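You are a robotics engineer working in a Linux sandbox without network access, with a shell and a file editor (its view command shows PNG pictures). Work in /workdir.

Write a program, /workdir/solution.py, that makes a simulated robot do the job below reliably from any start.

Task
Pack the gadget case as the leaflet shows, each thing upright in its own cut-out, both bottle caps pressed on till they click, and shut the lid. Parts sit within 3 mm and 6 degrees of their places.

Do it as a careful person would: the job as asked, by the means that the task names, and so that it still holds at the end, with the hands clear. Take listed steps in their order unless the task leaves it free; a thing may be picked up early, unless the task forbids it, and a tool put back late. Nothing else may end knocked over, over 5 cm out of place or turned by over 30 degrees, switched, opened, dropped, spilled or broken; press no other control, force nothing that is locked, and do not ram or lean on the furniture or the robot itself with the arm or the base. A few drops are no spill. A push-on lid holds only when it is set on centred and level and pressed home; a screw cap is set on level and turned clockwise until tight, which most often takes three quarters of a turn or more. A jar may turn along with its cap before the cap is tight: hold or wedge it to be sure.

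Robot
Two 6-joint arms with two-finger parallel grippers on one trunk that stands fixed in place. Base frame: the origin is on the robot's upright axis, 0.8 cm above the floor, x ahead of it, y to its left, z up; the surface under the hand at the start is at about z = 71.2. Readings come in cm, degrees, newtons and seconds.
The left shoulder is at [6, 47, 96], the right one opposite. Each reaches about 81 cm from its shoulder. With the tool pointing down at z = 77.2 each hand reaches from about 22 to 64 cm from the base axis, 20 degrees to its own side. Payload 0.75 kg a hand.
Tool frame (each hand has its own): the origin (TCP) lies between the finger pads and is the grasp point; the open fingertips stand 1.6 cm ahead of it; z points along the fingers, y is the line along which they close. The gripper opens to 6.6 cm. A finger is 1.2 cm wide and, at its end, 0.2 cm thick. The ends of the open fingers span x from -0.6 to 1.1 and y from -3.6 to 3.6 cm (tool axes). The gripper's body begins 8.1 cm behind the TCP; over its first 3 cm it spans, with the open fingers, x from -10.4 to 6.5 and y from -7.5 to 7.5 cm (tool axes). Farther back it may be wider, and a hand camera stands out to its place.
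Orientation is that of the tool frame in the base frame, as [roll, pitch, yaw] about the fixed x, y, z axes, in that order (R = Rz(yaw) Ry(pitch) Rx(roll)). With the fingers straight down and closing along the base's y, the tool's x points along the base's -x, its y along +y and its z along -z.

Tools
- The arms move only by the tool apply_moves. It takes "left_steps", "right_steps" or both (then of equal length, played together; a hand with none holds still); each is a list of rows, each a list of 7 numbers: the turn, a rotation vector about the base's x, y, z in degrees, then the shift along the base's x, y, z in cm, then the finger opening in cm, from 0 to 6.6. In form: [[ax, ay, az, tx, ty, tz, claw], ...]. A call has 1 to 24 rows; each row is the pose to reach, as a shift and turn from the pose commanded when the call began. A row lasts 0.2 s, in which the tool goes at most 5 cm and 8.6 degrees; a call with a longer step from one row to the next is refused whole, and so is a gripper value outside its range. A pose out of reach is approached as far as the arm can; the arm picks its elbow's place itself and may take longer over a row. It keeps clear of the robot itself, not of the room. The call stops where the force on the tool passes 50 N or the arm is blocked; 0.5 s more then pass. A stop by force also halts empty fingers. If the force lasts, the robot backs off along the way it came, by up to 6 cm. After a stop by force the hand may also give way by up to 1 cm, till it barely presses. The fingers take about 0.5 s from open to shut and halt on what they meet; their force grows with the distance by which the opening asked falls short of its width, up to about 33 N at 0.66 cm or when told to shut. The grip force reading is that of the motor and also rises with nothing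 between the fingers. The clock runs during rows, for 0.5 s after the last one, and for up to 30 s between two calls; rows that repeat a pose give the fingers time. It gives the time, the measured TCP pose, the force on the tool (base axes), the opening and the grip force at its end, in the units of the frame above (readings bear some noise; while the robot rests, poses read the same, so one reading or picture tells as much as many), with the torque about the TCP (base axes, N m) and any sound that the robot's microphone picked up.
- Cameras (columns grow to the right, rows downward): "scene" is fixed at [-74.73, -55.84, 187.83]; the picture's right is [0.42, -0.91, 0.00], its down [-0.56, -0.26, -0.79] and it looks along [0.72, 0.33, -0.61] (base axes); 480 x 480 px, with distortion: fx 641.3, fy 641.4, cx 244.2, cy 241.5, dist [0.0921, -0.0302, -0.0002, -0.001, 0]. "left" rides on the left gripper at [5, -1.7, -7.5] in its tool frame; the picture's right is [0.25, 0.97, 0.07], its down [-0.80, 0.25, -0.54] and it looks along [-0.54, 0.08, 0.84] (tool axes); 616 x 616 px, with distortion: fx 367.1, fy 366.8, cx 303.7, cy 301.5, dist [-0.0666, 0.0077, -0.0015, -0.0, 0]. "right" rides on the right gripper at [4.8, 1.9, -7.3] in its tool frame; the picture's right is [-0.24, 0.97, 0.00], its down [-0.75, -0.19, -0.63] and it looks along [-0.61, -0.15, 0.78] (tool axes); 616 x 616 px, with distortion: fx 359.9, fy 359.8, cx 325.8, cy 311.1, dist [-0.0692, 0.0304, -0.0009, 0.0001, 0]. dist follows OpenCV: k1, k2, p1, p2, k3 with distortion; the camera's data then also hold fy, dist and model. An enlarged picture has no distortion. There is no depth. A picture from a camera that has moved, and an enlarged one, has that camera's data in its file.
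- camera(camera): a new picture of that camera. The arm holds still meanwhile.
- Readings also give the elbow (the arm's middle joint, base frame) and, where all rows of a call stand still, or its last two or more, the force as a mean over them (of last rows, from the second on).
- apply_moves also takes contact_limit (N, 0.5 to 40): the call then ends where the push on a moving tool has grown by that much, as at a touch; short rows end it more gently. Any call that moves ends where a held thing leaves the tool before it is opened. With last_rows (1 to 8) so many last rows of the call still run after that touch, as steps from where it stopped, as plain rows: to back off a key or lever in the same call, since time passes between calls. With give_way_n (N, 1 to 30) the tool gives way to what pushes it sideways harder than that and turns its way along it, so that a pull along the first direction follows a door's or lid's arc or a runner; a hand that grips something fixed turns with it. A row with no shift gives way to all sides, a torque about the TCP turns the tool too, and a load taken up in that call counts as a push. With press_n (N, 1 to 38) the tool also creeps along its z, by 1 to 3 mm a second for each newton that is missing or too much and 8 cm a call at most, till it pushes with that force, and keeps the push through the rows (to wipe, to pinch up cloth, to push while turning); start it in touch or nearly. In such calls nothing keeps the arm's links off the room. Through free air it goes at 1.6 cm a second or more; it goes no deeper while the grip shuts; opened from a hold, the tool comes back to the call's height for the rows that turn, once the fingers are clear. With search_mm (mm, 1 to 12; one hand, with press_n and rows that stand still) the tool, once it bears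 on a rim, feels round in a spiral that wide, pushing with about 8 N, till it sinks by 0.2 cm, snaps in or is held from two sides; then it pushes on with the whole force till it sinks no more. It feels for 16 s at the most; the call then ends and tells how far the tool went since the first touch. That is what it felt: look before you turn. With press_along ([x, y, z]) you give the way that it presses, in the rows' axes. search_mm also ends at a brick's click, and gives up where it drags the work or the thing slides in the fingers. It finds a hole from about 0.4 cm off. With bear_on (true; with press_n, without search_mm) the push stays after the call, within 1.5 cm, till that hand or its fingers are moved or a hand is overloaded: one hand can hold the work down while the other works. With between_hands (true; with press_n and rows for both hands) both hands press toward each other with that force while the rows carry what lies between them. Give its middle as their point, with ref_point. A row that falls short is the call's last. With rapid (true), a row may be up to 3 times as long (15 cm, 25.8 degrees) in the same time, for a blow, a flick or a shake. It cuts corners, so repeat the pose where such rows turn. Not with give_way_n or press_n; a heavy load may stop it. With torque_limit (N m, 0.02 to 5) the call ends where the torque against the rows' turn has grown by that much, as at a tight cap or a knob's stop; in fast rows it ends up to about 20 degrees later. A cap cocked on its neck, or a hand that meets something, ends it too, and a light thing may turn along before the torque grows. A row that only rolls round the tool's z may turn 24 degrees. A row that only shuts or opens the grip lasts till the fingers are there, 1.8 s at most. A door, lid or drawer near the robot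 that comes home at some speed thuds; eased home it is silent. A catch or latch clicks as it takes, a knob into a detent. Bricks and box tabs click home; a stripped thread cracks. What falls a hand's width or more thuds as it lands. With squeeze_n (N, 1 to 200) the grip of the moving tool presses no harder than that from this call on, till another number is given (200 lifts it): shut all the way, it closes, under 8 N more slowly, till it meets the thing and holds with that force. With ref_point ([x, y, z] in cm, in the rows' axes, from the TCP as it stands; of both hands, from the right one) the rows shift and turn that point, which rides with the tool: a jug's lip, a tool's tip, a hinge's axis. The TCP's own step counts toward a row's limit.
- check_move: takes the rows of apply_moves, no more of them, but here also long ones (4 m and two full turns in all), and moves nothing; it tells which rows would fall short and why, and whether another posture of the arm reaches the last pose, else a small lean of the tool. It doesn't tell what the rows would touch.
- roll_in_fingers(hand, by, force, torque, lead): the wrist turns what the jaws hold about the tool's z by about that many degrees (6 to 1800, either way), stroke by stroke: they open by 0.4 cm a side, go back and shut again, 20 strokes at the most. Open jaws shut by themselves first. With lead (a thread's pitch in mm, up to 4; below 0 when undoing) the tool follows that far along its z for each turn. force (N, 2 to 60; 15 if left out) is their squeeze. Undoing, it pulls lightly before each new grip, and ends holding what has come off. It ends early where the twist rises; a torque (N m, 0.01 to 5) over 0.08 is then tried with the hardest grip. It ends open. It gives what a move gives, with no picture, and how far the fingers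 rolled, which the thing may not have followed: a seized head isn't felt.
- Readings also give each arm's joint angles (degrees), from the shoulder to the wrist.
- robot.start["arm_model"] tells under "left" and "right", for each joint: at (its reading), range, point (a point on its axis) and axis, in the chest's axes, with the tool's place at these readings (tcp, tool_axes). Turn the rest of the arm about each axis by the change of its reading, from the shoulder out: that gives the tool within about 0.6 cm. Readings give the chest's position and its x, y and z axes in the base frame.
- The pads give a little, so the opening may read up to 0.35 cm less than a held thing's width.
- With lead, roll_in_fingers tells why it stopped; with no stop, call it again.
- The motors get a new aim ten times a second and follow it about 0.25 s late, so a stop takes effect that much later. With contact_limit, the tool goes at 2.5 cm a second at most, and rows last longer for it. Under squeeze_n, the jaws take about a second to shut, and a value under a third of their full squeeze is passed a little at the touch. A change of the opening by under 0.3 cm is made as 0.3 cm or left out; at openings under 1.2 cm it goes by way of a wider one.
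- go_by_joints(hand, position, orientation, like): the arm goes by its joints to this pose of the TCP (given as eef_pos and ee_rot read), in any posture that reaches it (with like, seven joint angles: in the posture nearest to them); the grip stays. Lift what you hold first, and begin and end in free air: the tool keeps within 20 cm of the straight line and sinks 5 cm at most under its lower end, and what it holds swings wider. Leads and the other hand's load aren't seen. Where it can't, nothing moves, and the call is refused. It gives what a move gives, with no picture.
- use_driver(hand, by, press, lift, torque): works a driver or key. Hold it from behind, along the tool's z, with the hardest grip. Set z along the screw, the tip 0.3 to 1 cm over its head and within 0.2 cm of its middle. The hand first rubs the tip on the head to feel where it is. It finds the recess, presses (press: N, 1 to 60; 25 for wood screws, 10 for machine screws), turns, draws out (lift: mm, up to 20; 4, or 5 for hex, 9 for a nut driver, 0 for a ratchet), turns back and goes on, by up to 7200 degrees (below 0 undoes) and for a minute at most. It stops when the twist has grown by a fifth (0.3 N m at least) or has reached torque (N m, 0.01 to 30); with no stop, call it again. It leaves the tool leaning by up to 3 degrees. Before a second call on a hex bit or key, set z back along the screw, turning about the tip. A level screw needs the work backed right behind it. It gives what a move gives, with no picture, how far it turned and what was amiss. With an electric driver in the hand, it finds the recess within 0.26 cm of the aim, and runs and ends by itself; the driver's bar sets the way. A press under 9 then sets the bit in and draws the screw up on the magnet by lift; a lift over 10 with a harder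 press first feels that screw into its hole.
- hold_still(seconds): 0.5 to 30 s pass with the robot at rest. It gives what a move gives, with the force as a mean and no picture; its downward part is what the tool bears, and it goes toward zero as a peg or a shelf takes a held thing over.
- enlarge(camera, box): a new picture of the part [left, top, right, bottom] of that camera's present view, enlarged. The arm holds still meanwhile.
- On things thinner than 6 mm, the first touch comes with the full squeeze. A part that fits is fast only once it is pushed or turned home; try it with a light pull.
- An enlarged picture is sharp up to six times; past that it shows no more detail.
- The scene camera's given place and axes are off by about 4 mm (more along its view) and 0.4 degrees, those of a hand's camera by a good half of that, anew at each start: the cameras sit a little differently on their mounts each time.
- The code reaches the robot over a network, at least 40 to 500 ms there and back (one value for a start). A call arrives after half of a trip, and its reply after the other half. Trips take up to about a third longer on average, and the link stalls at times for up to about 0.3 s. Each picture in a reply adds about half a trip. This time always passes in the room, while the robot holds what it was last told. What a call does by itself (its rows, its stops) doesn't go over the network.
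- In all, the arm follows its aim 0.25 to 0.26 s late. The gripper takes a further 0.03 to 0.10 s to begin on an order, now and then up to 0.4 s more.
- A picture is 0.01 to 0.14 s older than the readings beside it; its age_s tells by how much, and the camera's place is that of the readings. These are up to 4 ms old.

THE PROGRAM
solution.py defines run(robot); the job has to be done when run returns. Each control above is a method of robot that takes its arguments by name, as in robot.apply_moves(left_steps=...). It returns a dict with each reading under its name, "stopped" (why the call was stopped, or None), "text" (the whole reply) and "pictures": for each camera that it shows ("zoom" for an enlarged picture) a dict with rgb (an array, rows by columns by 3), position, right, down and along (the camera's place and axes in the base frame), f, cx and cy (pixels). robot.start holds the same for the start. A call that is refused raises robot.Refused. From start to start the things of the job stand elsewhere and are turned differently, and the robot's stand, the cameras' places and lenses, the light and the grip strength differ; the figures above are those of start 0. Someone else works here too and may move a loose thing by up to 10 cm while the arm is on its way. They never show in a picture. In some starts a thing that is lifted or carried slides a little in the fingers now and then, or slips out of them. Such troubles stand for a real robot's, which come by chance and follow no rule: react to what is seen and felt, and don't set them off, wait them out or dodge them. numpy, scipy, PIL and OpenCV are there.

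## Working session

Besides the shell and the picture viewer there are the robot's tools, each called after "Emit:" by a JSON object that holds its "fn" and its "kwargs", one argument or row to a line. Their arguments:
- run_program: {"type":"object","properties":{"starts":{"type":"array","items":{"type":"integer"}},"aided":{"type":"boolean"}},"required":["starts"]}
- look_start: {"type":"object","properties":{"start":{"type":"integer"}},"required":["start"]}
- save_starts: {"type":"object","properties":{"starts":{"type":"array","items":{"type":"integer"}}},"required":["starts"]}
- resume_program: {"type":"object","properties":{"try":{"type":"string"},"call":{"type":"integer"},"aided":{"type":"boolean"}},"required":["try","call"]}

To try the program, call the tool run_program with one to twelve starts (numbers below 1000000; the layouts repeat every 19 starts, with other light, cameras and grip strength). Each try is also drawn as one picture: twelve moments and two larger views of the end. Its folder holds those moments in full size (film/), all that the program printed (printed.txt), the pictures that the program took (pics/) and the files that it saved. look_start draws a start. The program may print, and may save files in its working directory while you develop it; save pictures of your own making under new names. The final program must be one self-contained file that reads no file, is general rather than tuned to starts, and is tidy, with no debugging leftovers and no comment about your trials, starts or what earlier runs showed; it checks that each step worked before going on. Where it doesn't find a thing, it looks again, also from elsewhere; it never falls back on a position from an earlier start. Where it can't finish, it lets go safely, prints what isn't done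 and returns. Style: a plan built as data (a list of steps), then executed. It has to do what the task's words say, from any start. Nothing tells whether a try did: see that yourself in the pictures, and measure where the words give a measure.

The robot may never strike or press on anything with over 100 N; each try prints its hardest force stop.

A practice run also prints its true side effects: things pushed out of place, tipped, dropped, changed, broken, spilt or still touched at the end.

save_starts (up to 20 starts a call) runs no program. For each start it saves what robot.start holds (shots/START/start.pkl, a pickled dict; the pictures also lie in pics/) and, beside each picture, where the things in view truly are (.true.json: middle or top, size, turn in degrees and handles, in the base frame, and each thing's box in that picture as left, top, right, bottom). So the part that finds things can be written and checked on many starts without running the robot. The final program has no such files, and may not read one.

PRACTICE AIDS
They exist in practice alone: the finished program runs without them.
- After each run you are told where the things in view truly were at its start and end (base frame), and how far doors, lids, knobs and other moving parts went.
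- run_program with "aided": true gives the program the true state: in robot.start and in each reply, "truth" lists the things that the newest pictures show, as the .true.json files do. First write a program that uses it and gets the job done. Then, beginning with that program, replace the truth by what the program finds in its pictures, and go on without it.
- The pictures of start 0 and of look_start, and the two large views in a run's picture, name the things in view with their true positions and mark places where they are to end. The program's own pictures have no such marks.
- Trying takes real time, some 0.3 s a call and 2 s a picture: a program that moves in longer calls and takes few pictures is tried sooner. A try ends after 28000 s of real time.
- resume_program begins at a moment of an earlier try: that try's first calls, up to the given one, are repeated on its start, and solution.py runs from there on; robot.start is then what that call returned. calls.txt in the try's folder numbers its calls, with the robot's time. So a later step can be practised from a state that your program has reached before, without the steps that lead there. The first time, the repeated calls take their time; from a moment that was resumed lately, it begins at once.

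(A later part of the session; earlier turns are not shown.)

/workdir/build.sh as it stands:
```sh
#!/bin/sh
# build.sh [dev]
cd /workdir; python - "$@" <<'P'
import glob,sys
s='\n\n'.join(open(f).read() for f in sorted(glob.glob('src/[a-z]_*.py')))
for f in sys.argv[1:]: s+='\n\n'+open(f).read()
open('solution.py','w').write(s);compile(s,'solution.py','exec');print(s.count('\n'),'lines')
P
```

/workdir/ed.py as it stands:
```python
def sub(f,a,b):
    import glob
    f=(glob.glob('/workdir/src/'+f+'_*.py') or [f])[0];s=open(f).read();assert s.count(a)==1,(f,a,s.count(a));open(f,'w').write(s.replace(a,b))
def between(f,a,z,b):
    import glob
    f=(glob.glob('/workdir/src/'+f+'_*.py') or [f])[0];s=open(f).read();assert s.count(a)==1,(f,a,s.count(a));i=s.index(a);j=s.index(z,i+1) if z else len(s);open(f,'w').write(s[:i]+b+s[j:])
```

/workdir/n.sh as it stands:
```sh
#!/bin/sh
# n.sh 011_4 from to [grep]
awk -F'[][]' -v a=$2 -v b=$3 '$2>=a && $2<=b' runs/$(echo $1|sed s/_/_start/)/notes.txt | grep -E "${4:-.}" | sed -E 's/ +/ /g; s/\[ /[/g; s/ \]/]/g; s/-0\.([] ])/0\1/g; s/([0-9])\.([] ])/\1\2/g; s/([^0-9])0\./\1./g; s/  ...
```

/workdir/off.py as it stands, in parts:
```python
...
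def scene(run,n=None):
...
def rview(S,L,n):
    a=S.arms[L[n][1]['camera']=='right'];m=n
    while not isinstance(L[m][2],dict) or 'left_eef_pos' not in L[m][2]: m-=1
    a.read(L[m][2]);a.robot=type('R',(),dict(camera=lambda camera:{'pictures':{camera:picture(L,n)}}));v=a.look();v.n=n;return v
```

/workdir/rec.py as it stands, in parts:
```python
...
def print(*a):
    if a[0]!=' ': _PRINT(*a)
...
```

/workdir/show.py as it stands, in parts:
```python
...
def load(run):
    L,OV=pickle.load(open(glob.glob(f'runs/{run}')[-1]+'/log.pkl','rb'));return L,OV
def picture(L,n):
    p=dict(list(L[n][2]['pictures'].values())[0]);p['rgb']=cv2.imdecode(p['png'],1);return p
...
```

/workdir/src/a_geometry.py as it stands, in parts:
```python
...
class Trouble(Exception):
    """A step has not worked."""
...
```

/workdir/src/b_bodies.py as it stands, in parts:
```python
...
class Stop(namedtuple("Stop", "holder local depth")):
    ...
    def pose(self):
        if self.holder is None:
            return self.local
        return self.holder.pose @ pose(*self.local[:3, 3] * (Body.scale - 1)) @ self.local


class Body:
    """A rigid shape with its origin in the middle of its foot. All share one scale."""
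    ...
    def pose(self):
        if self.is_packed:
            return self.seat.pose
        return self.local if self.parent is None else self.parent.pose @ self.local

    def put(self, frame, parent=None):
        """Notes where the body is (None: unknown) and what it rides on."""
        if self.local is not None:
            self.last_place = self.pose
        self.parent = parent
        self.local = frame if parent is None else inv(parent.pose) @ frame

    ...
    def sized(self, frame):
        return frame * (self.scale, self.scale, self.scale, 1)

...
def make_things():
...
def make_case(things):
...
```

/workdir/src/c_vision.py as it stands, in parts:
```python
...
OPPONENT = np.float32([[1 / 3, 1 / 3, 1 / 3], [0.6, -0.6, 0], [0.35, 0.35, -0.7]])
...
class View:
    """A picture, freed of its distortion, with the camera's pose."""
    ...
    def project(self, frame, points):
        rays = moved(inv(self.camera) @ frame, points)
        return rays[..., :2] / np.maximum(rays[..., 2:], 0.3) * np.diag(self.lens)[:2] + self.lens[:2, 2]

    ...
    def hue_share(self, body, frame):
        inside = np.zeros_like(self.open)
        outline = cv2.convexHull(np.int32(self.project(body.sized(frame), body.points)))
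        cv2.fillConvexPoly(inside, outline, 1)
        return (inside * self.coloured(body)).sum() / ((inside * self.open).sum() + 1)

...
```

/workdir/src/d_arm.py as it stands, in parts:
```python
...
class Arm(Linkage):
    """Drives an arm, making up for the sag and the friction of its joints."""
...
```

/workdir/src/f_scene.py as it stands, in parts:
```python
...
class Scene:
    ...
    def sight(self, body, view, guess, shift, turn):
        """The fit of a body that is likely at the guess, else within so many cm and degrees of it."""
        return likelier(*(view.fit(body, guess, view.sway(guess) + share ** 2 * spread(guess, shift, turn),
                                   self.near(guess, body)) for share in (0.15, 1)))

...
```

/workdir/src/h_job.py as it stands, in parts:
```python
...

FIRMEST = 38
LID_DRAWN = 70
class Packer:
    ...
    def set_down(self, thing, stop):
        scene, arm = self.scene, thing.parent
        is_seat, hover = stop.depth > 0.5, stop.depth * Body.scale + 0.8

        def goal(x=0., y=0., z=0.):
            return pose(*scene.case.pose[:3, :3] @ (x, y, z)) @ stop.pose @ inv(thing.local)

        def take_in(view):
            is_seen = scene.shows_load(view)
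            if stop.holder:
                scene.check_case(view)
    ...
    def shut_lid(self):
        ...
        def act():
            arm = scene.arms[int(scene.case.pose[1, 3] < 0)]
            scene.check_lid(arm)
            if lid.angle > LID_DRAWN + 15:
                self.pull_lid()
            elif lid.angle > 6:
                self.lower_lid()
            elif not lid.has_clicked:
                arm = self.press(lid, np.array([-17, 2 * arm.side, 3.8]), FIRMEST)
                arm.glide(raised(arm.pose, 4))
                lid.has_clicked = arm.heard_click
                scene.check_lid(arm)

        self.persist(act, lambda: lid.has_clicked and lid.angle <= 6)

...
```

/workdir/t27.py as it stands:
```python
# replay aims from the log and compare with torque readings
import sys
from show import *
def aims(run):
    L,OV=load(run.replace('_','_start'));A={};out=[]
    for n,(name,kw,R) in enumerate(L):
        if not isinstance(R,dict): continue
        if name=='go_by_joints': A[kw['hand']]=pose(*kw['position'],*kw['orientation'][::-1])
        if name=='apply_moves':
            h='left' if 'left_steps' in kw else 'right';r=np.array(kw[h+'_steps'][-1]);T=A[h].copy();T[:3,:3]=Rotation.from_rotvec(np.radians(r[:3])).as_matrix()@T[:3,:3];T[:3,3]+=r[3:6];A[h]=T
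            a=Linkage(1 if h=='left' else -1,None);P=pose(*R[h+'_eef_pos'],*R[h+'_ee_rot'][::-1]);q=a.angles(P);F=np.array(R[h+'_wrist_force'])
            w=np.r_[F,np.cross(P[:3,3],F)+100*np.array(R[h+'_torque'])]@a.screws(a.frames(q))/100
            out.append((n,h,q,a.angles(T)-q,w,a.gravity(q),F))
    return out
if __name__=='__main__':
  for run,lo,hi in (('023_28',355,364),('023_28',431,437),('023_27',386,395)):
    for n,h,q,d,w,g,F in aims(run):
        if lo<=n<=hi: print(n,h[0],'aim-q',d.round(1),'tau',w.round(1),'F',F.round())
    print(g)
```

View /workdir/tmp/a.png

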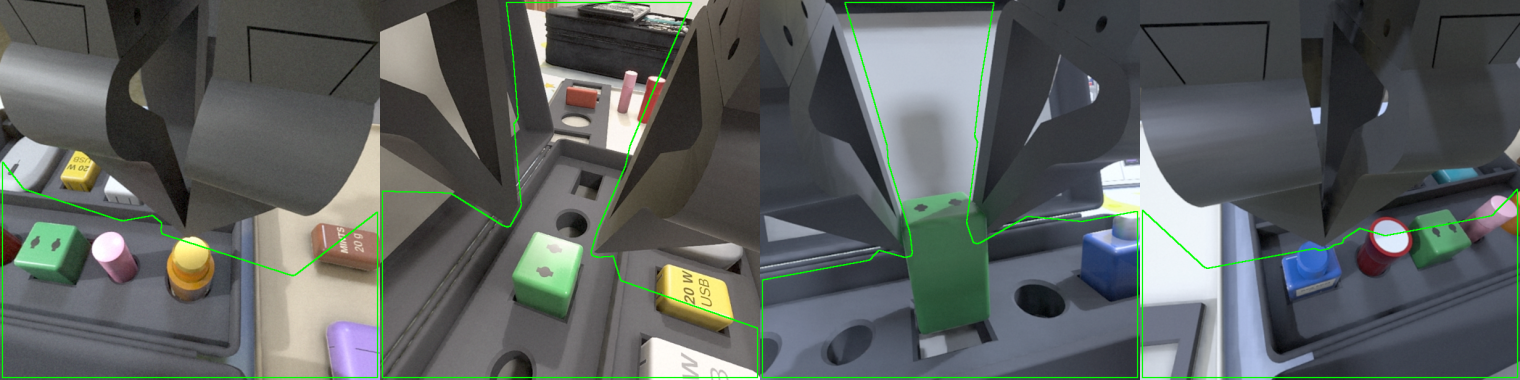

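```bash
cd /workdir && cat > t30.py <<'E'
# recorded case checks: match at the true place and at displaced guesses
from off import *
import off,sys
def checks(run,name='case',step=1):
    d=run.replace('_','_start');LO=load(d);off.load=lambda r:LO;L,OV=LO;first=min(pickle.load(open(f'runs/{d}/states.pkl','rb')))
    for n in [n for n in sorted(OV) if n>first and sum(f[0]==name for f in OV[n])==2 and L[n][0]=='camera'][::step]:
        S,_=scene(run,n-1);v=rview(S,L,n);F=[f for f in OV[n] if f[0]==name]
        if F[0][1]<.25: continue
        S.case.put(F[0][4]);v.camera=F[0][5]
        for f in OV[n]:
            if f[0] in S.things and not S.things[f[0]].is_packed: S.things[f[0]].put(f[3])
        yield n,S,v
if __name__=='__main__':
    rnd=np.random.default_rng(0);T=[];Fa=[]
    for run in sys.argv[1:]:
        for n,S,v in checks(run):
            C=S.case.pose;f=S.sight(S.case,v,C,(.4,.4,.1),(0,0,1.5));T.append((f.match,f.seen,run,n))
            for k in range(3):
                r=rnd.uniform(2,9);a=rnd.uniform(0,6.3);G=C@pose(r*math.cos(a),r*math.sin(a),0,rnd.normal(0,5));S.case.put(G);f=S.sight(S.case,v,G,(.4,.4,.1),(0,0,1.5))
                if norm((f.pose-C)[:2,3])>.6: Fa.append((f.match,f.seen,run,n))
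    for X in (T,Fa): print(len(X),np.percentile([x[0] for x in X],[0,1,5,25,50,75,95,99,100]).round(2),'seen',np.percentile([x[1] for x in X],[0,5,50]).round())
    print([(round(float(x[0]),2),round(x[1]),x[2][4:],x[3]) for x in sorted(T)[:6]+sorted(Fa)[-6:]])
E
time (python t30.py 023_28 023_30 023_27 > tmp/o1.txt & python t30.py 023_31 023_33 023_29 > tmp/o2.txt; wait); cat tmp/o1.txt tmp/o2.txt
```

```text
190 [0.19 0.29 0.48 0.59 0.65 0.71 0.79 0.83 0.87] seen [ 3. 14. 40.]
563 [0.   0.01 0.05 0.1  0.14 0.21 0.35 0.48 0.65] seen [ 0.  9. 37.]
[(0.19, 138, '30', 510), (0.28, 116, '30', 519), (0.3, 66, '28', 196), (0.39, 45, '30', 352), (0.45, 46, '30', 240), (0.45, 57, '30', 425), (0.48, 7, '27', 385), (0.5, 33, '30', 171), (0.55, 68, '27', 93), (0.57, 76, '27', 93), (0.63, 32, '27', 112), (0.65, 6, '30', 379)]
186 [0.41 0.44 0.47 0.58 0.64 0.68 0.76 0.81 0.82] seen [ 2. 22. 41.]
549 [0.   0.01 0.04 0.09 0.13 0.2  0.37 0.51 0.77] seen [ 0.  9. 39.]
[(0.41, 25, '31', 236), (0.43, 55, '29', 299), (0.44, 44, '33', 282), (0.45, 32, '33', 238), (0.45, 58, '33', 242), (0.46, 49, '33', 272), (0.52, 50, '29', 210), (0.58, 14, '33', 382), (0.6, 36, '29', 281), (0.62, 15, '31', 299), (0.64, 4, '29', 144), (0.77, 5, '29', 403)]
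real	8m26.793s
user	16m2.626s
sys	0m37.800s
```

```bash
cd /workdir && python - <<'E'
from t27 import *
L,_=load('023_start33')
for n,h,q,d,w,g,F in aims('023_33'):
    if 270<=n<=286: print(n,h[0],q.round(1),(d+Arm.GIVE*g).round(1),F.round(),len(L[n][1][h+'_steps']))
E
./n.sh 023_33 255 286 'PICK|PUT| gl | pa ' | cut -c1-120 | tail -22; ./n.sh 023_31 226 256 'PICK|PUT' | cut -c1-120
```

```text
270 l [ 33.5  27.5  83.3   9.5  77.5 -59.3] [ 0.4  0.8 -0.6 -0.5  0.1  0.5] [-7.  5. -0.] 16
271 l [48.4 54.9 35.7  3.9 67.   5. ] [ 0.4  1.  -0.8 -0.2  0.3  0.5] [-10.  12.  -2.] 16
273 l [48.5 58.  41.   3.1 59.7  5.2] [ 0.4  0.7 -0.  -0.1  0.   0.4] [-9. 11. -0.] 9
275 l [48.6 55.9 47.6  3.3 49.6  5.6] [0.2 2.6 1.  0.  0.4 0.2] [ 1. -1. 16.] 12
276 l [48.6 56.4 46.7  3.3 49.9  5.9] [ 0.2  0.7  2.   0.   0.1 -0.2] [ 9. -8.  7.] 24
277 l [48.5 55.2 47.   3.4 53.9  5.5] [-0.3 -1.1 -0.1  0.2 -0.1 -0.5] [-1.  1. -4.] 4
278 l [48.5 52.6 40.5  3.8 62.8  5.3] [-0.2 -1.1  0.2 -0.1 -0.  -0.2] [ 6. -8. -2.] 7
279 l [48.5 52.2 41.4  3.5 61.5  5.4] [ 0.1 -0.7  0.1 -0.   0.3 -0.4] [ 11. -14.   0.] 4
281 l [48.5 52.  42.3  3.5 60.   5. ] [-0.2 -1.1  0.7  0.3 -0.1 -0.3] [ 10. -12.  -0.] 4
283 l [48.5 55.5 47.   3.7 53.4  4.5] [-0.2  0.5  0.1  0.  -0.3 -0.1] [-10.  11.   1.] 9
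285 l [48.6 55.6 52.8  3.  44.9  6. ] [ 0.1  1.1  0.3  0.3  0.4 -0.2] [ 1. -1.  4.] 12
286 l [48.5 55.8 52.9  3.3 45.   5.8] [0.2 0.9 0.2 0.  0.3 0. ] [-3.  2.  2.] 4
[256] pa l [.06 .03 -.02] [-.1 -.1 -.3] F [1 0 2] w 2.73
[258] gl l [-.08 .05 .03] [.1 0 .1] F [-1 1 4] w 2.73 push 3
[260] pa l [.05 -.01 .03] [-.1 0 .2] F [1 -2 -4] w 3.52
[261] PICK flashlight left [32.81 42.23 73.3] w 2.58 tool z [-.21 -.27 -.94] x [.57 .75 -.34]
[262] pa l [.11 -.12 .03] [-.1 -.2 .3] F [6 -4 -2] w 3.93
[263] pa l [.06 -.04 .02] [.1 -.1 0] F [7 0 -3] w 3.93
[265] pa l [-.05 -.11 .06] [-.2 .2 -.1] F [2 0 3] w 3.93
[267] pa l [-.01 -.12 .02] [-.5 .1 -.2] F [1 -2 3] w 3.93
[268] PUT flashlight case [5.21 -4.89 .4] 60 depth 2.37
[269] pa l [-.08 .09 -.02] [.2 .3 .4] F [-2 0 -5] w 2.42
[270] pa l [-.13 .01 -.03] [-.2 .3 0] F [-7 5 0] w 2.42
[271] pa l [.09 .05 -.05] [-.1 -.1 -.1] F [-10 12 -2] w 2.42
[273] pa l [-.05 .27 -.48] [.4 .3 0] F [-9 11 0] w 2.42
[275] gl l [.62 -.74 2.14] [-1.7 -1.6 0] F [1 -1 16] w 2.42 push 3
[277] pa l [-.17 .22 -.46] [.5 .4 .1] F [-1 1 -4] w 2.42
[277] PUT flashlight case [5.21 -4.89 .4] 60 depth 2.37
[278] pa l [.06 -.18 .07] [-.3 0 0] F [6 -8 -2] w 2.42
[279] pa l [.09 -.03 .03] [-.2 -.2 .1] F [11 -14 0] w 2.42
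[280] PUT flashlight case [5.21 -4.89 .4] 60 depth 2.37
[281] pa l [.08 -.02 -.09] [.1 -.2 0] F [10 -12 0] w 2.42
[283] pa l [-.23 .26 -.57] [.6 .5 -.1] F [-10 11 1] w 2.42
[285] gl l [.04 .05 -.02] [.1 -.2 .2] F [1 -1 4] w 2.42 push 3
[231] PUT adaptor case [5.21 .28 .4] 0 depth 2.37
[242] PUT adaptor None [36.09 -20.88 73.43] 147 depth .3
[253] PICK adaptor right [36.08 -20.94 73.24] w 3.09 tool z [-.48 .31 -.82] x [.69 -.45 -.57]
```

```bash
cd /workdir && python - <<'E'
from ed import *
sub('h','FIRMEST = 38','FIRMEST = 43')
sub('h','np.array([-17, 2 * arm.side, 3.8])','np.array([-17.8, arm.side, 3.8])')
sub('h','stop.depth * Body.scale + 0.8','stop.depth * Body.scale + 1')
sub('h','''                lid.has_clicked = arm.heard_click
''','''                lid.has_clicked = arm.heard_click
                if not lid.has_clicked:
                    raise Trouble("the lid does not click")
''')
E
cat > t31.py <<'E'
# merits of things in recorded 'shows' views
from off import *
import off,sys,collections
M=collections.defaultdict(list);ims=[]
for run in sys.argv[1:]:
    d=run.replace('_','_start');LO=load(d);off.load=lambda r:LO;L,OV=LO;first=min(pickle.load(open(f'runs/{d}/states.pkl','rb')))
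    for n in sorted(OV):
        F=[f for f in OV[n] if f[0] not in('case','lid','shell','fingers')]
        if n<=first or len(F)!=2 or L[n][0]!='camera' or max(f[1] for f in F)<.4: continue
        S,_=scene(run,n-1);v=rview(S,L,n);f=max(F,key=lambda f:f[1]);t=S.things[f[0]];v.camera=f[5]
        if t.colour is None: continue
        ins=np.zeros_like(v.open);cv2.fillConvexPoly(ins,cv2.convexHull(np.int32(v.project(t.sized(f[3]),t.points))),1)
        M[f[0]].append((round(float(v.hue_share(t,f[3])),2),run[4:],n,np.median(v.rgb[ins*v.open>0],0).astype(int).tolist()))
for k,x in M.items(): x.sort();print(k,len(x),'med',x[len(x)//2][0],x[:3])
E
python t31.py 023_27 023_28 023_29 023_30 023_31 023_33
```

```text
folding charger 42 med 1.0 [(0.93, '28', 105, [201, 189, 176]), (0.93, '30', 87, [184, 187, 196]), (0.95, '30', 85, [222, 230, 239])]
battery bank 50 med 0.84 [(0.18, '31', 116, [39, 139, 175]), (0.21, '31', 131, [28, 113, 138]), (0.28, '31', 103, [43, 139, 171])]
mouse 57 med 1.0 [(0.82, '31', 175, [103, 114, 134]), (0.84, '31', 173, [129, 141, 164]), (0.92, '31', 188, [117, 128, 150])]
fast charger 40 med 0.99 [(0.79, '31', 147, [75, 56, 31]), (0.9, '31', 145, [111, 83, 39]), (0.93, '28', 125, [164, 136, 52])]
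adaptor 42 med 0.97 [(0.68, '28', 192, [55, 91, 54]), (0.69, '28', 184, [78, 127, 67]), (0.7, '33', 231, [53, 88, 47])]
cologne 37 med 0.96 [(0.69, '31', 288, [125, 63, 33]), (0.76, '27', 229, [68, 48, 31]), (0.76, '29', 272, [69, 44, 22])]
flashlight 43 med 0.68 [(0.24, '29', 287, [137, 44, 54]), (0.42, '29', 292, [66, 39, 39]), (0.46, '27', 244, [129, 45, 43])]
lip balm 40 med 1.0 [(0.91, '27', 281, [141, 82, 114]), (0.93, '28', 296, [188, 130, 149]), (0.93, '28', 301, [191, 133, 142])]
mist bottle 50 med 0.77 [(0.26, '28', 327, [40, 24, 37]), (0.44, '29', 202, [78, 79, 79]), (0.52, '31', 212, [39, 68, 141])]
blue cap 32 med 0.99 [(0.33, '31', 340, [23, 65, 167]), (0.53, '30', 286, [132, 133, 158]), (0.89, '27', 337, [28, 68, 161])]
gold cap 64 med 0.72 [(0.06, '31', 422, [138, 87, 30]), (0.08, '31', 392, [135, 86, 34]), (0.09, '31', 420, [137, 86, 31])]
earbud case 25 med 1.0 [(0.97, '30', 412, [96, 74, 114]), (0.98, '28', 481, [132, 99, 146]), (0.98, '28', 483, [102, 77, 110])]
mint tin 30 med 0.96 [(0.53, '29', 451, [108, 61, 22]), (0.6, '29', 453, [99, 56, 20]), (0.61, '29', 458, [94, 53, 21])]
card reader 25 med 1.0 [(0.9, '28', 527, [82, 82, 88]), (0.96, '30', 475, [155, 158, 161]), (0.98, '30', 470, [124, 125, 119])]
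cable reel 25 med 1.0 [(0.98, '33', 463, [245, 230, 218]), (0.99, '30', 485, [155, 144, 113]), (1.0, '28', 537, [248, 234, 199])]
```

```bash
cd /workdir && cat > t32.py <<'E'
from off import *
import off,sys,collections
M=collections.defaultdict(list)
def med(v,b,f,pts):
    ins=np.zeros_like(v.open);cv2.fillConvexPoly(ins,cv2.convexHull(np.int32(v.project(b.sized(f),pts))),1);return np.median(v.rgb[ins*v.open>0],0)
TH=make_things();C=make_case(TH)
for run in sys.argv[1:]:
    d=run.replace('_','_start');L,OV=load(d);G=collections.defaultdict(list)
    for n in sorted(OV):
        if L[n][0]!='camera': continue
        cam=L[n][1]['camera']
        if n<85:
            F=[f for f in OV[n] if f[0]=='case' and f[1]>.5]
            if F: f=max(F,key=lambda f:f[1]);c=med(View(picture(L,n),f[5]),C,f[3],C.hull.points);G[cam].append(c/c.mean())
            continue
        F=[f for f in OV[n] if f[0] in TH]
        if len(F)!=2 or max(f[1] for f in F)<.6: continue
        f=max(F,key=lambda f:f[1]);t=TH[f[0]];M[f[0]].append((run,cam,med(View(picture(L,n),f[5]),t,f[3],t.points),np.median(G[cam],0)))
    print(run,{k:np.median(g,0).round(2).tolist() for k,g in G.items()})
pickle.dump(dict(M),open('cache/hues.pkl','wb'))
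hue=lambda c:(c@OPPONENT.T)[...,1:]/((c@OPPONENT.T)[...,:1]+15)
for k,x in M.items():
    o=[]
    for w in (0,1):
        c=np.array([e[2]/e[3]**w for e in x]);m=np.median(c,0);own=hue(m);h=hue(c);dep=np.clip(h@own/(own@own),.35,1.7);e=norm(h-dep[:,None]*own,axis=1);o+=[m.round(),np.percentile(e,[50,90,100]).round(2)]
    print(k,TH[k].colour,*o)
E
python t32.py 023_27 023_28 023_29 023_30 023_31 023_33 021_26 021_24 021_23 021_20 021_22
```

```text
023_27 {'left': [0.99, 0.96, 1.05], 'right': [0.95, 0.93, 1.12]}
023_28 {'left': [1.03, 0.99, 0.98], 'right': [0.95, 0.99, 1.07]}
023_29 {'left': [0.91, 1.0, 1.1], 'right': [1.02, 0.98, 1.02]}
023_30 {'left': [0.96, 0.99, 1.05], 'right': [0.99, 0.97, 1.04]}
023_31 {'left': [0.99, 0.92, 1.1], 'right': [0.87, 0.96, 1.17]}
023_33 {'left': [0.97, 0.97, 1.06], 'right': [0.98, 0.99, 1.03]}
021_26 {'left': [0.93, 1.01, 1.07], 'right': [1.06, 0.97, 0.98]}
021_24 {'left': [0.92, 0.94, 1.14], 'right': [0.96, 0.95, 1.09]}
021_23 {'left': [1.04, 0.98, 0.98], 'right': [1.0, 0.99, 1.01]}
021_20 {'left': [0.99, 0.97, 1.04], 'right': [1.09, 0.97, 0.95]}
021_22 {'left': [0.91, 0.94, 1.16], 'right': [0.97, 0.98, 1.06]}
folding charger (220, 217, 220) [199. 199. 203.] [0.03 0.07 0.09] [205. 206. 195.] [0.01 0.03 0.05]
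battery bank (48, 143, 141) [ 45. 131. 142.] [0.04 0.1  0.17] [ 46. 132. 137.] [0.02 0.09 0.14]
mouse (142, 140, 145) [130. 132. 141.] [0.03 0.06 0.09] [135. 134. 130.] [0.01 0.02 0.02]
fast charger (190, 155, 52) [175. 145.  45.] [0.02 0.08 0.11] [183. 149.  42.] [0.02 0.06 0.08]
adaptor (69, 143, 79) [ 54. 104.  64.] [0.03 0.08 0.13] [ 58. 105.  59.] [0.04 0.07 0.14]
cologne (140, 90, 43) [126.  83.  34.] [0.04 0.09 0.15] [128.  83.  35.] [0.03 0.07 0.1 ]
flashlight (141, 50, 45) [83. 35. 38.] [0.05 0.11 0.23] [88. 38. 35.] [0.03 0.08 0.17]
lip balm (182, 130, 142) [158. 104. 120.] [0.03 0.07 0.08] [162. 106. 114.] [0.03 0.07 0.07]
mist bottle (66, 74, 125) [ 48.  60. 100.] [0.03 0.07 0.26] [48. 62. 94.] [0.04 0.08 0.25]
blue cap (60, 72, 135) [ 35.  60. 127.] [0.04 0.08 0.14] [ 37.  61. 121.] [0.05 0.08 0.16]
gold cap (181, 153, 66) [128.  90.  34.] [0.06 0.13 0.16] [129.  94.  32.] [0.04 0.1  0.17]
earbud case (132, 101, 168) [113.  88. 152.] [0.04 0.06 0.08] [116.  90. 143.] [0.02 0.05 0.07]
mint tin (137, 85, 64) [106.  66.  43.] [0.05 0.07 0.07] [106.  66.  40.] [0.03 0.06 0.07]
card reader (208, 208, 206) [173. 168. 162.] [0.02 0.05 0.07] [172. 173. 164.] [0.01 0.03 0.09]
cable reel (221, 212, 190) [209. 202. 176.] [0.02 0.03 0.04] [215. 205. 170.] [0.01 0.02 0.06]
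```

```bash
cd /workdir && python - <<'E'
from ed import *
sub('b','(181, 153, 66)','(155, 118, 46)')
sub('b','(48, 143, 141)','(47, 138, 144)')
sub('b','(60, 72, 135)','(50, 67, 132)')
E
./build.sh rec.py
```

```text
2191 lines
```

Emit:
{"fn": "run_program", "kwargs": {
  "starts": [32,34,35,36,37,38,39,40],
  "aided": true
}}

```text
start 32: the program ran to its end; ended at 1400 s after 540 calls; force stops 0; side effects: none; picture: runs/025_start32/film.png
truly, at the start (base frame, cm): gadget case middle [47.1, 0.0, 73.8], turned -94.0 degrees; foam insert middle [50.4, -32.3, 73.7], turned 83.0 degrees; mini battery bank middle [34.7, -21.1, 72.9], turned 89.0 degrees; folding charger middle [39.2, 21.6, 73.0], turned 84.0 degrees; fast charger middle [46.0, 38.4, 73.0], turned 105.0 degrees; travel mouse middle [57.8, 36.9, 73.1], turned -141.0 degrees; cologne bottle middle [55.3, 31.4, 75.0], turned -50.0 degrees; lip balm middle [39.9, -33.2, 75.0], turned 169.0 degrees; travel adaptor middle [40.0, 39.9, 74.3], turned -108.0 degrees; mini flashlight middle [41.6, -27.5, 75.1], turned -50.0 degrees; body mist bottle middle [46.9, 32.4, 74.8], turned 11.0 degrees; earbud case middle [57.0, 19.3, 72.9], turned 39.0 degrees; card reader middle [33.1, -29.2, 72.7], turned 49.0 degrees; cable reel middle [38.7, 28.6, 72.9], turned 178.0 degrees; mint tin middle [46.1, 23.5, 72.7], turned 104.0 degrees; cologne cap middle [32.4, -38.2, 72.6], turned -1.0 degrees
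truly, at the end (base frame, cm): gadget case middle [47.1, 0.0, 73.8], turned -94.0 degrees; cologne bottle middle [52.8, 9.6, 75.1], turned 21.0 degrees; lip balm middle [52.6, 4.8, 75.2], turned 109.0 degrees; cologne cap middle [52.8, 9.6, 78.1], turned -169.0 degrees; pocket zip middle [35.1, -57.9, 81.4], slid to 0.0 (shut 0.0, open 31.0); mobile phone middle [46.0, -62.1, 80.0], turned -90.0 degrees; cream goods tray middle [42.1, -31.2, 71.9], turned -97.0 degrees; beige goods tray middle [47.8, 29.9, 71.9], turned -93.0 degrees; carry handle middle [31.1, -71.3, 73.0], turned to -0.0 degrees (shut 0.0, open 85.0)
truly, parts that move: pocket zip slides from 0 (shut) to 310 (open) mm: 0 at the start, 0 to 0 on the way, 0 at the end; carry handle turns from 0 (shut) to 85 (open) degrees: -0 at the start, -0 to -0 on the way, -0 at the end
133 the fast charger stays 1.0 cm too high | 286 the adaptor has slid in the fingers
calls 541 pics 143 real 1288 cpu 133 mem 437

start 34: the program ran to its end; ended at 1303 s after 502 calls; force stops 0; side effects: none; picture: runs/025_start34/film.png
truly, at the start (base frame, cm): gadget case middle [47.8, 0.9, 74.2], turned -95.0 degrees; foam insert middle [49.5, -32.3, 74.1], turned 85.0 degrees; mini battery bank middle [35.0, -20.0, 73.3], turned 88.0 degrees; folding charger middle [36.7, 20.7, 73.4], turned -77.0 degrees; fast charger middle [46.6, 37.5, 73.4], turned 97.0 degrees; travel mouse middle [59.0, 38.1, 73.5], turned 6.0 degrees; cologne bottle middle [37.7, -29.7, 75.3], turned 138.0 degrees; lip balm middle [38.5, -36.4, 75.4], turned 111.0 degrees; travel adaptor middle [36.1, 42.1, 74.7], turned 37.0 degrees; mini flashlight middle [58.8, 28.6, 75.5], turned 115.0 degrees; body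 mist bottle middle [48.3, 29.1, 75.2], turned 1.0 degrees; earbud case middle [55.2, 19.3, 73.3], turned 13.0 degrees; card reader middle [32.0, -25.9, 73.1], turned 127.0 degrees; cable reel middle [38.2, 29.9, 73.2], turned 24.0 degrees; mint tin middle [44.1, 21.5, 73.1], turned 4.0 degrees; cologne cap middle [28.7, -41.1, 73.0], turned 168.0 degrees
truly, at the end (base frame, cm): gadget case middle [47.9, 0.8, 74.2], turned -94.0 degrees; foam insert middle [48.9, -31.0, 74.1], turned -95.0 degrees; mini battery bank middle [44.3, 9.7, 73.5], turned -93.0 degrees; folding charger middle [36.7, 20.7, 73.4], turned -77.0 degrees; fast charger middle [43.6, -1.1, 73.6], turned -94.0 degrees; travel mouse middle [43.2, -7.0, 73.7], turned -95.0 degrees; cologne bottle middle [37.7, -29.7, 75.3], turned 138.0 degrees; lip balm middle [38.5, -36.4, 75.4], turned 111.0 degrees; travel adaptor middle [36.1, 42.1, 74.7], turned 37.0 degrees; mini flashlight middle [58.8, 28.6, 75.5], turned 115.0 degrees; body mist bottle middle [48.3, 29.1, 75.2], turned 1.0 degrees; earbud case middle [55.2, 19.3, 73.3], turned 13.0 degrees; card reader middle [32.0, -25.9, 73.1], turned 127.0 degrees; cable reel middle [38.3, 29.9, 73.2], turned 24.0 degrees; cologne cap middle [28.8, -41.1, 73.0], turned 168.0 degrees; mist cap middle [32.6, -32.7, 73.0], turned -109.0 degrees
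Stopped because the insert slipped out of the fingers. Not done:
173 the mouse slipped out of the fingers | 192 no arm can take the mouse to its place | 192 no arm can take the mouse to its place | 192 no arm can take the mouse to its place | 192 no arm can take the mouse to its place | 192 no arm can take the mouse to its place | 222 the fingers did not close on the folding charger | 230 the fingers did not close on the folding charger | 233 the folding charger is not where it was | 263 the folding charger is not where it was | 411 the insert slipped out of the fingers | 488 the insert slipped out of the fingers
calls 503 pics 150 real 1297 cpu 269 mem 692

start 35: the program ran to its end; ended at 1482 s after 612 calls; force stops 0; side effects: none; picture: runs/025_start35/film.png
truly, at the start (base frame, cm): gadget case middle [44.8, 5.4, 75.1], turned -85.0 degrees; foam insert middle [57.5, -22.8, 75.0], turned 98.0 degrees; mini battery bank middle [39.5, -14.6, 74.2], turned 99.0 degrees; folding charger middle [33.7, 25.6, 74.3], turned -15.0 degrees; fast charger middle [41.1, 46.0, 74.3], turned -109.0 degrees; travel mouse middle [51.1, 45.4, 74.4], turned -68.0 degrees; cologne bottle middle [44.6, -23.8, 76.2], turned -140.0 degrees; lip balm middle [48.5, -28.4, 76.2], turned 135.0 degrees; travel adaptor middle [30.1, 46.0, 75.6], turned 102.0 degrees; mini flashlight middle [53.1, 38.5, 76.3], turned 104.0 degrees; body mist bottle middle [43.1, 33.7, 76.1], turned 7.0 degrees; earbud case middle [51.9, 28.2, 74.2], turned -54.0 degrees; card reader middle [38.7, -23.5, 74.0], turned -72.0 degrees; cable reel middle [34.0, 36.0, 74.1], turned -122.0 degrees; mint tin middle [42.0, 27.7, 74.0], turned 103.0 degrees; cologne cap middle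 [37.8, -34.5, 73.8], turned 53.0 degrees
truly, at the end (base frame, cm): gadget case middle [45.1, 5.6, 75.1], turned -85.0 degrees; pocket zip middle [43.0, -53.5, 82.7], slid to 0.0 (shut 0.0, open 31.0); near headboard cupboard flap middle [41.3, 67.7, 98.0], turned to -0.0 degrees (shut 0.0, open 90.0); beige goods tray middle [43.0, 35.6, 73.1], turned -87.0 degrees; lens cloth middle [29.3, 79.2, 114.6], its own corners [[20.2, 85.0, 114.9], [23.5, 70.6, 114.6], [37.9, 73.7, 114.9], [34.6, 88.0, 114.6]], 100% lying open; mobile phone middle [54.3, -56.2, 81.3], turned -83.0 degrees; carry handle middle [40.9, -67.3, 74.3], turned to -0.0 degrees (shut 0.0, open 85.0); cream goods tray middle [48.2, -24.1, 73.1], turned -82.0 degrees
truly, parts that move: pocket zip slides from 0 (shut) to 310 (open) mm: 0 at the start, 0 to 0 on the way, 0 at the end; near headboard cupboard flap turns from 0 (shut) to 90 (open) degrees: -0 at the start, -0 to -0 on the way, -0 at the end; carry handle turns from 0 (shut) to 85 (open) degrees: -0 at the start, -0 to -0 on the way, -0 at the end
97 the battery bank has slid in the fingers | 230 the case had to be found again | 257 the case had to be found again | 345 the case had to be found again | 506 the mint tin has slid in the fingers
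calls 613 pics 165 real 1449 cpu 162 mem 445

start 36: the program ran to its end; ended at 1426 s after 546 calls; force stops 0; side effects: none; picture: runs/025_start36/film.png
truly, at the start (base frame, cm): gadget case middle [45.8, 4.1, 73.6], turned -88.0 degrees; foam insert middle [57.9, -25.1, 73.5], turned 95.0 degrees; mini battery bank middle [41.7, -18.4, 72.8], turned -130.0 degrees; folding charger middle [33.8, 23.8, 72.9], turned 51.0 degrees; fast charger middle [35.3, 41.1, 72.9], turned 136.0 degrees; travel mouse middle [46.8, 44.3, 73.0], turned 92.0 degrees; cologne bottle middle [29.0, 39.7, 74.7], turned 134.0 degrees; lip balm middle [46.9, -30.4, 74.7], turned 55.0 degrees; travel adaptor middle [47.6, -26.2, 74.1], turned 47.0 degrees; mini flashlight middle [49.9, 34.8, 74.8], turned -13.0 degrees; body mist bottle middle [41.1, 33.2, 74.6], turned 30.0 degrees; earbud case middle [47.8, 26.3, 72.8], turned 76.0 degrees; card reader middle [39.8, -25.8, 72.6], turned 58.0 degrees; cable reel middle [32.0, 32.2, 72.7], turned 97.0 degrees; mint tin middle [42.1, 22.5, 72.6], turned 26.0 degrees; cologne cap middle [39.5, -29.9, 72.4], turned 100.0 degrees
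truly, at the end (base frame, cm): gadget case middle [45.9, 4.5, 73.6], turned -89.0 degrees; near headboard cupboard flap middle [34.5, 66.9, 96.6], turned to -0.0 degrees (shut 0.0, open 90.0); pocket zip middle [47.0, -53.6, 81.4], slid to -0.0 (shut 0.0, open 31.0); beige goods tray middle [39.4, 34.0, 71.8], turned -78.0 degrees; lens cloth middle [21.5, 77.4, 113.3], its own corners [[11.9, 82.3, 113.6], [16.5, 68.3, 113.3], [30.6, 72.6, 113.6], [26.0, 86.6, 113.3]], 100% lying open; phone stand arm middle [37.5, 75.5, 115.1], turned to -0.0 degrees (shut 0.0, open 70.0); folding phone stand middle [37.4, 76.8, 114.0], turned -82.0 degrees; mobile phone middle [58.5, -55.2, 80.0], turned -78.0 degrees; cream goods tray middle [49.6, -25.8, 71.8], turned -85.0 degrees
truly, parts that move: near headboard cupboard flap turns from 0 (shut) to 90 (open) degrees: -0 at the start, -0 to -0 on the way, -0 at the end; pocket zip slides from 0 (shut) to 310 (open) mm: -0 at the start, -0 to -0 on the way, -0 at the end; phone stand arm turns from 0 (shut) to 70 (open) degrees: -0 at the start, -0 to -0 on the way, -0 at the end

calls 547 pics 144 real 1367 cpu 140 mem 425

start 37: the program ran to its end; ended at 130 s after 56 calls; force stops 0; side effects: none; picture: runs/025_start37/film.png
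truly, at the start (base frame, cm): gadget case middle [46.4, 12.2, 74.1], turned -62.0 degrees; foam insert middle [62.1, -11.8, 74.1], turned 128.0 degrees; mini battery bank middle [46.3, -10.7, 73.3], turned 26.0 degrees; folding charger middle [33.2, 34.5, 73.4], turned 75.0 degrees; fast charger middle [34.2, 51.4, 73.4], turned -161.0 degrees; travel mouse middle [45.4, 51.4, 73.5], turned 129.0 degrees; cologne bottle middle [50.7, 44.7, 75.2], turned 93.0 degrees; lip balm middle [57.9, -21.7, 75.3], turned 73.0 degrees; travel adaptor middle [25.7, 49.7, 74.6], turned 62.0 degrees; mini flashlight middle [53.4, -13.1, 75.4], turned -83.0 degrees; body mist bottle middle [38.5, 44.7, 75.1], turned 90.0 degrees; earbud case middle [47.9, 37.0, 73.3], turned -20.0 degrees; card reader middle [47.3, -19.2, 73.1], turned 123.0 degrees; cable reel middle [29.9, 42.0, 73.2], turned -83.0 degrees; mint tin middle [41.7, 37.0, 73.1], turned -100.0 degrees; cologne cap middle [54.8, -26.2, 73.0], turned -91.0 degrees
truly, at the end (base frame, cm): gadget case middle [46.4, 12.2, 74.1], turned -62.0 degrees; foam insert middle [62.1, -11.8, 74.1], turned 128.0 degrees; mini battery bank middle [46.3, -10.7, 73.3], turned 26.0 degrees; folding charger middle [33.2, 34.5, 73.4], turned 75.0 degrees; fast charger middle [34.2, 51.4, 73.4], turned -161.0 degrees; travel mouse middle [45.4, 51.4, 73.5], turned 129.0 degrees; cologne bottle middle [50.7, 44.7, 75.2], turned 93.0 degrees; lip balm middle [57.9, -21.7, 75.3], turned 73.0 degrees; travel adaptor middle [25.7, 49.7, 74.6], turned 62.0 degrees; mini flashlight middle [53.4, -13.1, 75.4], turned -83.0 degrees; body mist bottle middle [38.5, 44.7, 75.1], turned 90.0 degrees; earbud case middle [47.9, 37.0, 73.3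], turned -20.0 degrees; card reader middle [47.3, -19.2, 73.1], turned 123.0 degrees; cable reel middle [29.9, 42.0, 73.2], turned -83.0 degrees; mint tin middle [41.7, 37.0, 73.1], turned -100.0 degrees; cologne cap middle [54.8, -26.2, 73.0], turned -91.0 degrees
Stopped because the right camera does not show its fingers. Not done:
53 the right camera does not show its fingers
calls 57 pics 17 real 93 cpu 12 mem 415

start 38: the program ran to its end; ended at 1402 s after 574 calls; force stops 0; side effects: none; picture: runs/025_start38/film.png
truly, at the start (base frame, cm): gadget case middle [50.7, 5.5, 73.6], turned -106.0 degrees; foam insert middle [50.4, -29.2, 73.5], turned 77.0 degrees; mini battery bank middle [36.4, -17.9, 72.7], turned 75.0 degrees; folding charger middle [48.1, 27.9, 72.8], turned 65.0 degrees; fast charger middle [57.0, 44.4, 72.8], turned -58.0 degrees; travel mouse middle [67.7, 39.4, 72.9], turned 24.0 degrees; cologne bottle middle [49.1, 45.8, 74.7], turned -40.0 degrees; lip balm middle [38.7, -32.6, 74.7], turned 17.0 degrees; travel adaptor middle [39.7, -26.0, 74.1], turned 37.0 degrees; mini flashlight middle [65.6, 31.9, 74.8], turned 80.0 degrees; body mist bottle middle [59.7, 35.6, 74.5], turned 74.0 degrees; earbud case middle [65.3, 25.8, 72.7], turned -145.0 degrees; card reader middle [30.8, -22.6, 72.5], turned -81.0 degrees; cable reel middle [50.3, 35.8, 72.7], turned -65.0 degrees; mint tin middle [56.0, 28.4, 72.5], turned -100.0 degrees; cologne cap middle [27.8, -35.3, 72.4], turned 114.0 degrees
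truly, at the end (base frame, cm): gadget case middle [50.8, 6.3, 73.6], turned -106.0 degrees; foam insert middle [46.9, 7.5, 76.7], turned -106.0 degrees; cologne bottle middle [58.2, 14.2, 74.8], turned 10.0 degrees; lip balm middle [57.0, 9.6, 74.9], turned 19.0 degrees; travel adaptor middle [55.7, 5.2, 74.2], turned -106.0 degrees; mini flashlight middle [54.3, 0.6, 75.0], turned 75.0 degrees; body mist bottle middle [53.0, -4.1, 74.7], turned 74.0 degrees; card reader middle [47.9, 11.1, 76.1], turned -106.0 degrees; cologne cap middle [58.2, 14.2, 77.7], turned -129.0 degrees; mist cap middle [53.0, -4.1, 77.4], turned -7.0 degrees; pocket zip middle [31.9, -51.1, 81.3], slid to -0.0 (shut 0.0, open 31.0); mobile phone middle [42.0, -57.0, 79.9], turned -100.0 degrees; carry handle middle [25.9, -63.7, 72.9], turned to -0.0 degrees (shut 0.0, open 85.0); cream goods tray middle [41.7, -27.2, 71.7], turned -103.0 degrees; pocket flap middle [50.6, -70.6, 83.5], turned to 180.0 degrees (shut 0.0, open 180.0); case lid middle [48.9, -70.2, 80.0], turned to -0.0 degrees (shut 0.0, open 182.0)
truly, parts that move: pocket zip slides from 0 (shut) to 310 (open) mm: -0 at the start, -0 to -0 on the way, -0 at the end; carry handle turns from 0 (shut) to 85 (open) degrees: -0 at the start, -0 to -0 on the way, -0 at the end; pocket flap turns from 0 (shut) to 180 (open) degrees: 180 at the start, 180 to 180 on the way, 180 at the end; case lid turns from 0 (shut) to 182 (open) degrees: -0 at the start, -0 to -0 on the way, -0 at the end
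401 the insert has slid in the fingers | 483 the card reader has slid in the fingers
calls 575 pics 161 real 1352 cpu 145 mem 444

start 39: the program ran to its end; ended at 1797 s after 731 calls; force stops 3, the hardest at 121 N; side effects: none; picture: runs/025_start39/film.png
truly, at the start (base frame, cm): gadget case middle [42.9, 2.0, 73.7], turned -87.0 degrees; foam insert middle [54.8, -27.8, 73.7], turned 95.0 degrees; mini battery bank middle [40.4, -19.5, 72.9], turned 93.0 degrees; folding charger middle [31.7, 26.9, 73.0], turned 42.0 degrees; fast charger middle [36.6, 44.1, 73.0], turned 26.0 degrees; travel mouse middle [48.1, 41.8, 73.1], turned -9.0 degrees; cologne bottle middle [47.8, 33.2, 74.9], turned 33.0 degrees; lip balm middle [44.0, -34.1, 74.9], turned -120.0 degrees; travel adaptor middle [42.3, -28.9, 74.3], turned -24.0 degrees; mini flashlight middle [27.4, 43.7, 75.0], turned -156.0 degrees; body mist bottle middle [38.8, 34.8, 74.7], turned 131.0 degrees; earbud case middle [49.7, 27.2, 72.9], turned 144.0 degrees; card reader middle [34.4, -25.4, 72.7], turned -137.0 degrees; cable reel middle [31.8, 34.8, 72.8], turned -119.0 degrees; mint tin middle [38.4, 28.1, 72.7], turned 140.0 degrees; cologne cap middle [35.7, -35.7, 72.6], turned 78.0 degrees
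truly, at the end (base frame, cm): gadget case middle [44.9, 3.4, 73.7], turned -88.0 degrees; foam insert middle [40.8, 3.3, 76.9], turned -88.0 degrees; travel mouse middle [41.1, -4.8, 73.3], turned -87.0 degrees; cologne bottle middle [49.4, 13.2, 75.0], turned 139.0 degrees; lip balm middle [49.8, 8.5, 75.1], turned 31.0 degrees; travel adaptor middle [49.9, 3.9, 74.4], turned 91.0 degrees; mini flashlight middle [50.1, -0.9, 75.2], turned -89.0 degrees; body mist bottle middle [50.4, -5.8, 74.9], turned 92.0 degrees; earbud case middle [40.4, 12.2, 76.5], turned -88.0 degrees; mint tin middle [41.3, -6.6, 76.3], turned -87.0 degrees; cologne cap middle [49.4, 13.2, 77.9], turned -11.0 degrees; near headboard cupboard flap middle [37.8, 65.0, 96.7], turned to -0.0 degrees (shut 0.0, open 90.0); beige goods tray middle [39.8, 34.6, 71.9], turned -87.0 degrees; mobile phone middle [51.3, -58.8, 80.1], turned -82.0 degrees; cream goods tray middle [46.1, -28.5, 71.9], turned -85.0 degrees; carry handle middle [37.8, -69.9, 73.0], turned to -0.0 degrees (shut 0.0, open 85.0)
truly, parts that move: gadget case lid turns from 0 (shut) to 105 (open) degrees: 105 at the start, 105 to 105 on the way, 105 at the end; near headboard cupboard flap turns from 0 (shut) to 90 (open) degrees: -0 at the start, -0 to -0 on the way, -0 at the end; carry handle turns from 0 (shut) to 85 (open) degrees: -0 at the start, -0 to -0 on the way, -0 at the end
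369 stopped in row 2 (right hand): the force on the tool passed its limit at 121 N (the readings are from after the stop); the commanded pose is now the measured one | 495 stopped in row 3 (left hand): the force on the tool passed its limit at 50 N (the readings are from after the stop); the commanded pose is now the measured one | 510 the case is not to be seen | 512 the insert is not where it was | 554 stopped in row 3 (left hand): the force on the tool passed its limit at 50 N (the readings are from after the stop); the commanded pose is now the measured one | 592 the mint tin is not where it was | 621 the mint tin has slid in the fingers | 689 something is in the way of the left hand
calls 732 pics 202 real 2077 cpu 243 mem 491

start 40: the program ran to its end; ended at 1441 s after 599 calls; force stops 0; side effects: none; picture: runs/025_start40/film.png
truly, at the start (base frame, cm): gadget case middle [46.3, 5.3, 73.8], turned -85.0 degrees; foam insert middle [61.5, -22.6, 73.8], turned 98.0 degrees; mini battery bank middle [45.8, -16.4, 73.0], turned 58.0 degrees; folding charger middle [35.0, 28.0, 73.1], turned -156.0 degrees; fast charger middle [40.5, 46.0, 73.1], turned -110.0 degrees; travel mouse middle [47.5, 49.2, 73.2], turned -131.0 degrees; cologne bottle middle [51.2, -22.4, 75.0], turned -15.0 degrees; lip balm middle [49.8, -30.1, 75.0], turned -113.0 degrees; travel adaptor middle [29.7, 42.0, 74.3], turned 91.0 degrees; mini flashlight middle [51.6, 38.1, 75.1], turned 139.0 degrees; body mist bottle middle [39.9, 38.4, 74.8], turned 0.0 degrees; earbud case middle [50.5, 32.2, 73.0], turned -172.0 degrees; card reader middle [42.3, -21.4, 72.9], turned -30.0 degrees; cable reel middle [32.3, 37.2, 73.0], turned 64.0 degrees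; mint tin middle [41.1, 29.2, 72.9], turned -49.0 degrees; cologne cap middle [43.5, -37.5, 72.7], turned 99.0 degrees
truly, at the end (base frame, cm): gadget case middle [46.1, 5.5, 73.8], turned -85.0 degrees; near headboard cupboard flap middle [36.1, 67.7, 96.9], turned to -0.0 degrees (shut 0.0, open 90.0); pocket zip middle [52.1, -52.4, 81.6], slid to 0.0 (shut 0.0, open 31.0); beige goods tray middle [41.5, 37.8, 72.1], turned -78.0 degrees; lens cloth middle [22.8, 77.8, 113.6], its own corners [[13.1, 82.4, 113.9], [18.1, 68.6, 113.6], [32.0, 73.3, 113.9], [27.0, 87.1, 113.6]], 100% lying open; phone stand arm middle [38.9, 76.5, 115.2], turned to -0.0 degrees (shut 0.0, open 70.0); folding phone stand middle [38.7, 77.6, 114.2], turned -80.0 degrees
truly, parts that move: near headboard cupboard flap turns from 0 (shut) to 90 (open) degrees: -0 at the start, -0 to -0 on the way, -0 at the end; pocket zip slides from 0 (shut) to 310 (open) mm: 0 at the start, 0 to 0 on the way, 0 at the end; phone stand arm turns from 0 (shut) to 70 (open) degrees: -0 at the start, -0 to -0 on the way, -0 at the end
130 the mouse has slid in the fingers | 147 the folding charger is not where it was
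calls 600 pics 158 real 1423 cpu 153 mem 429
```

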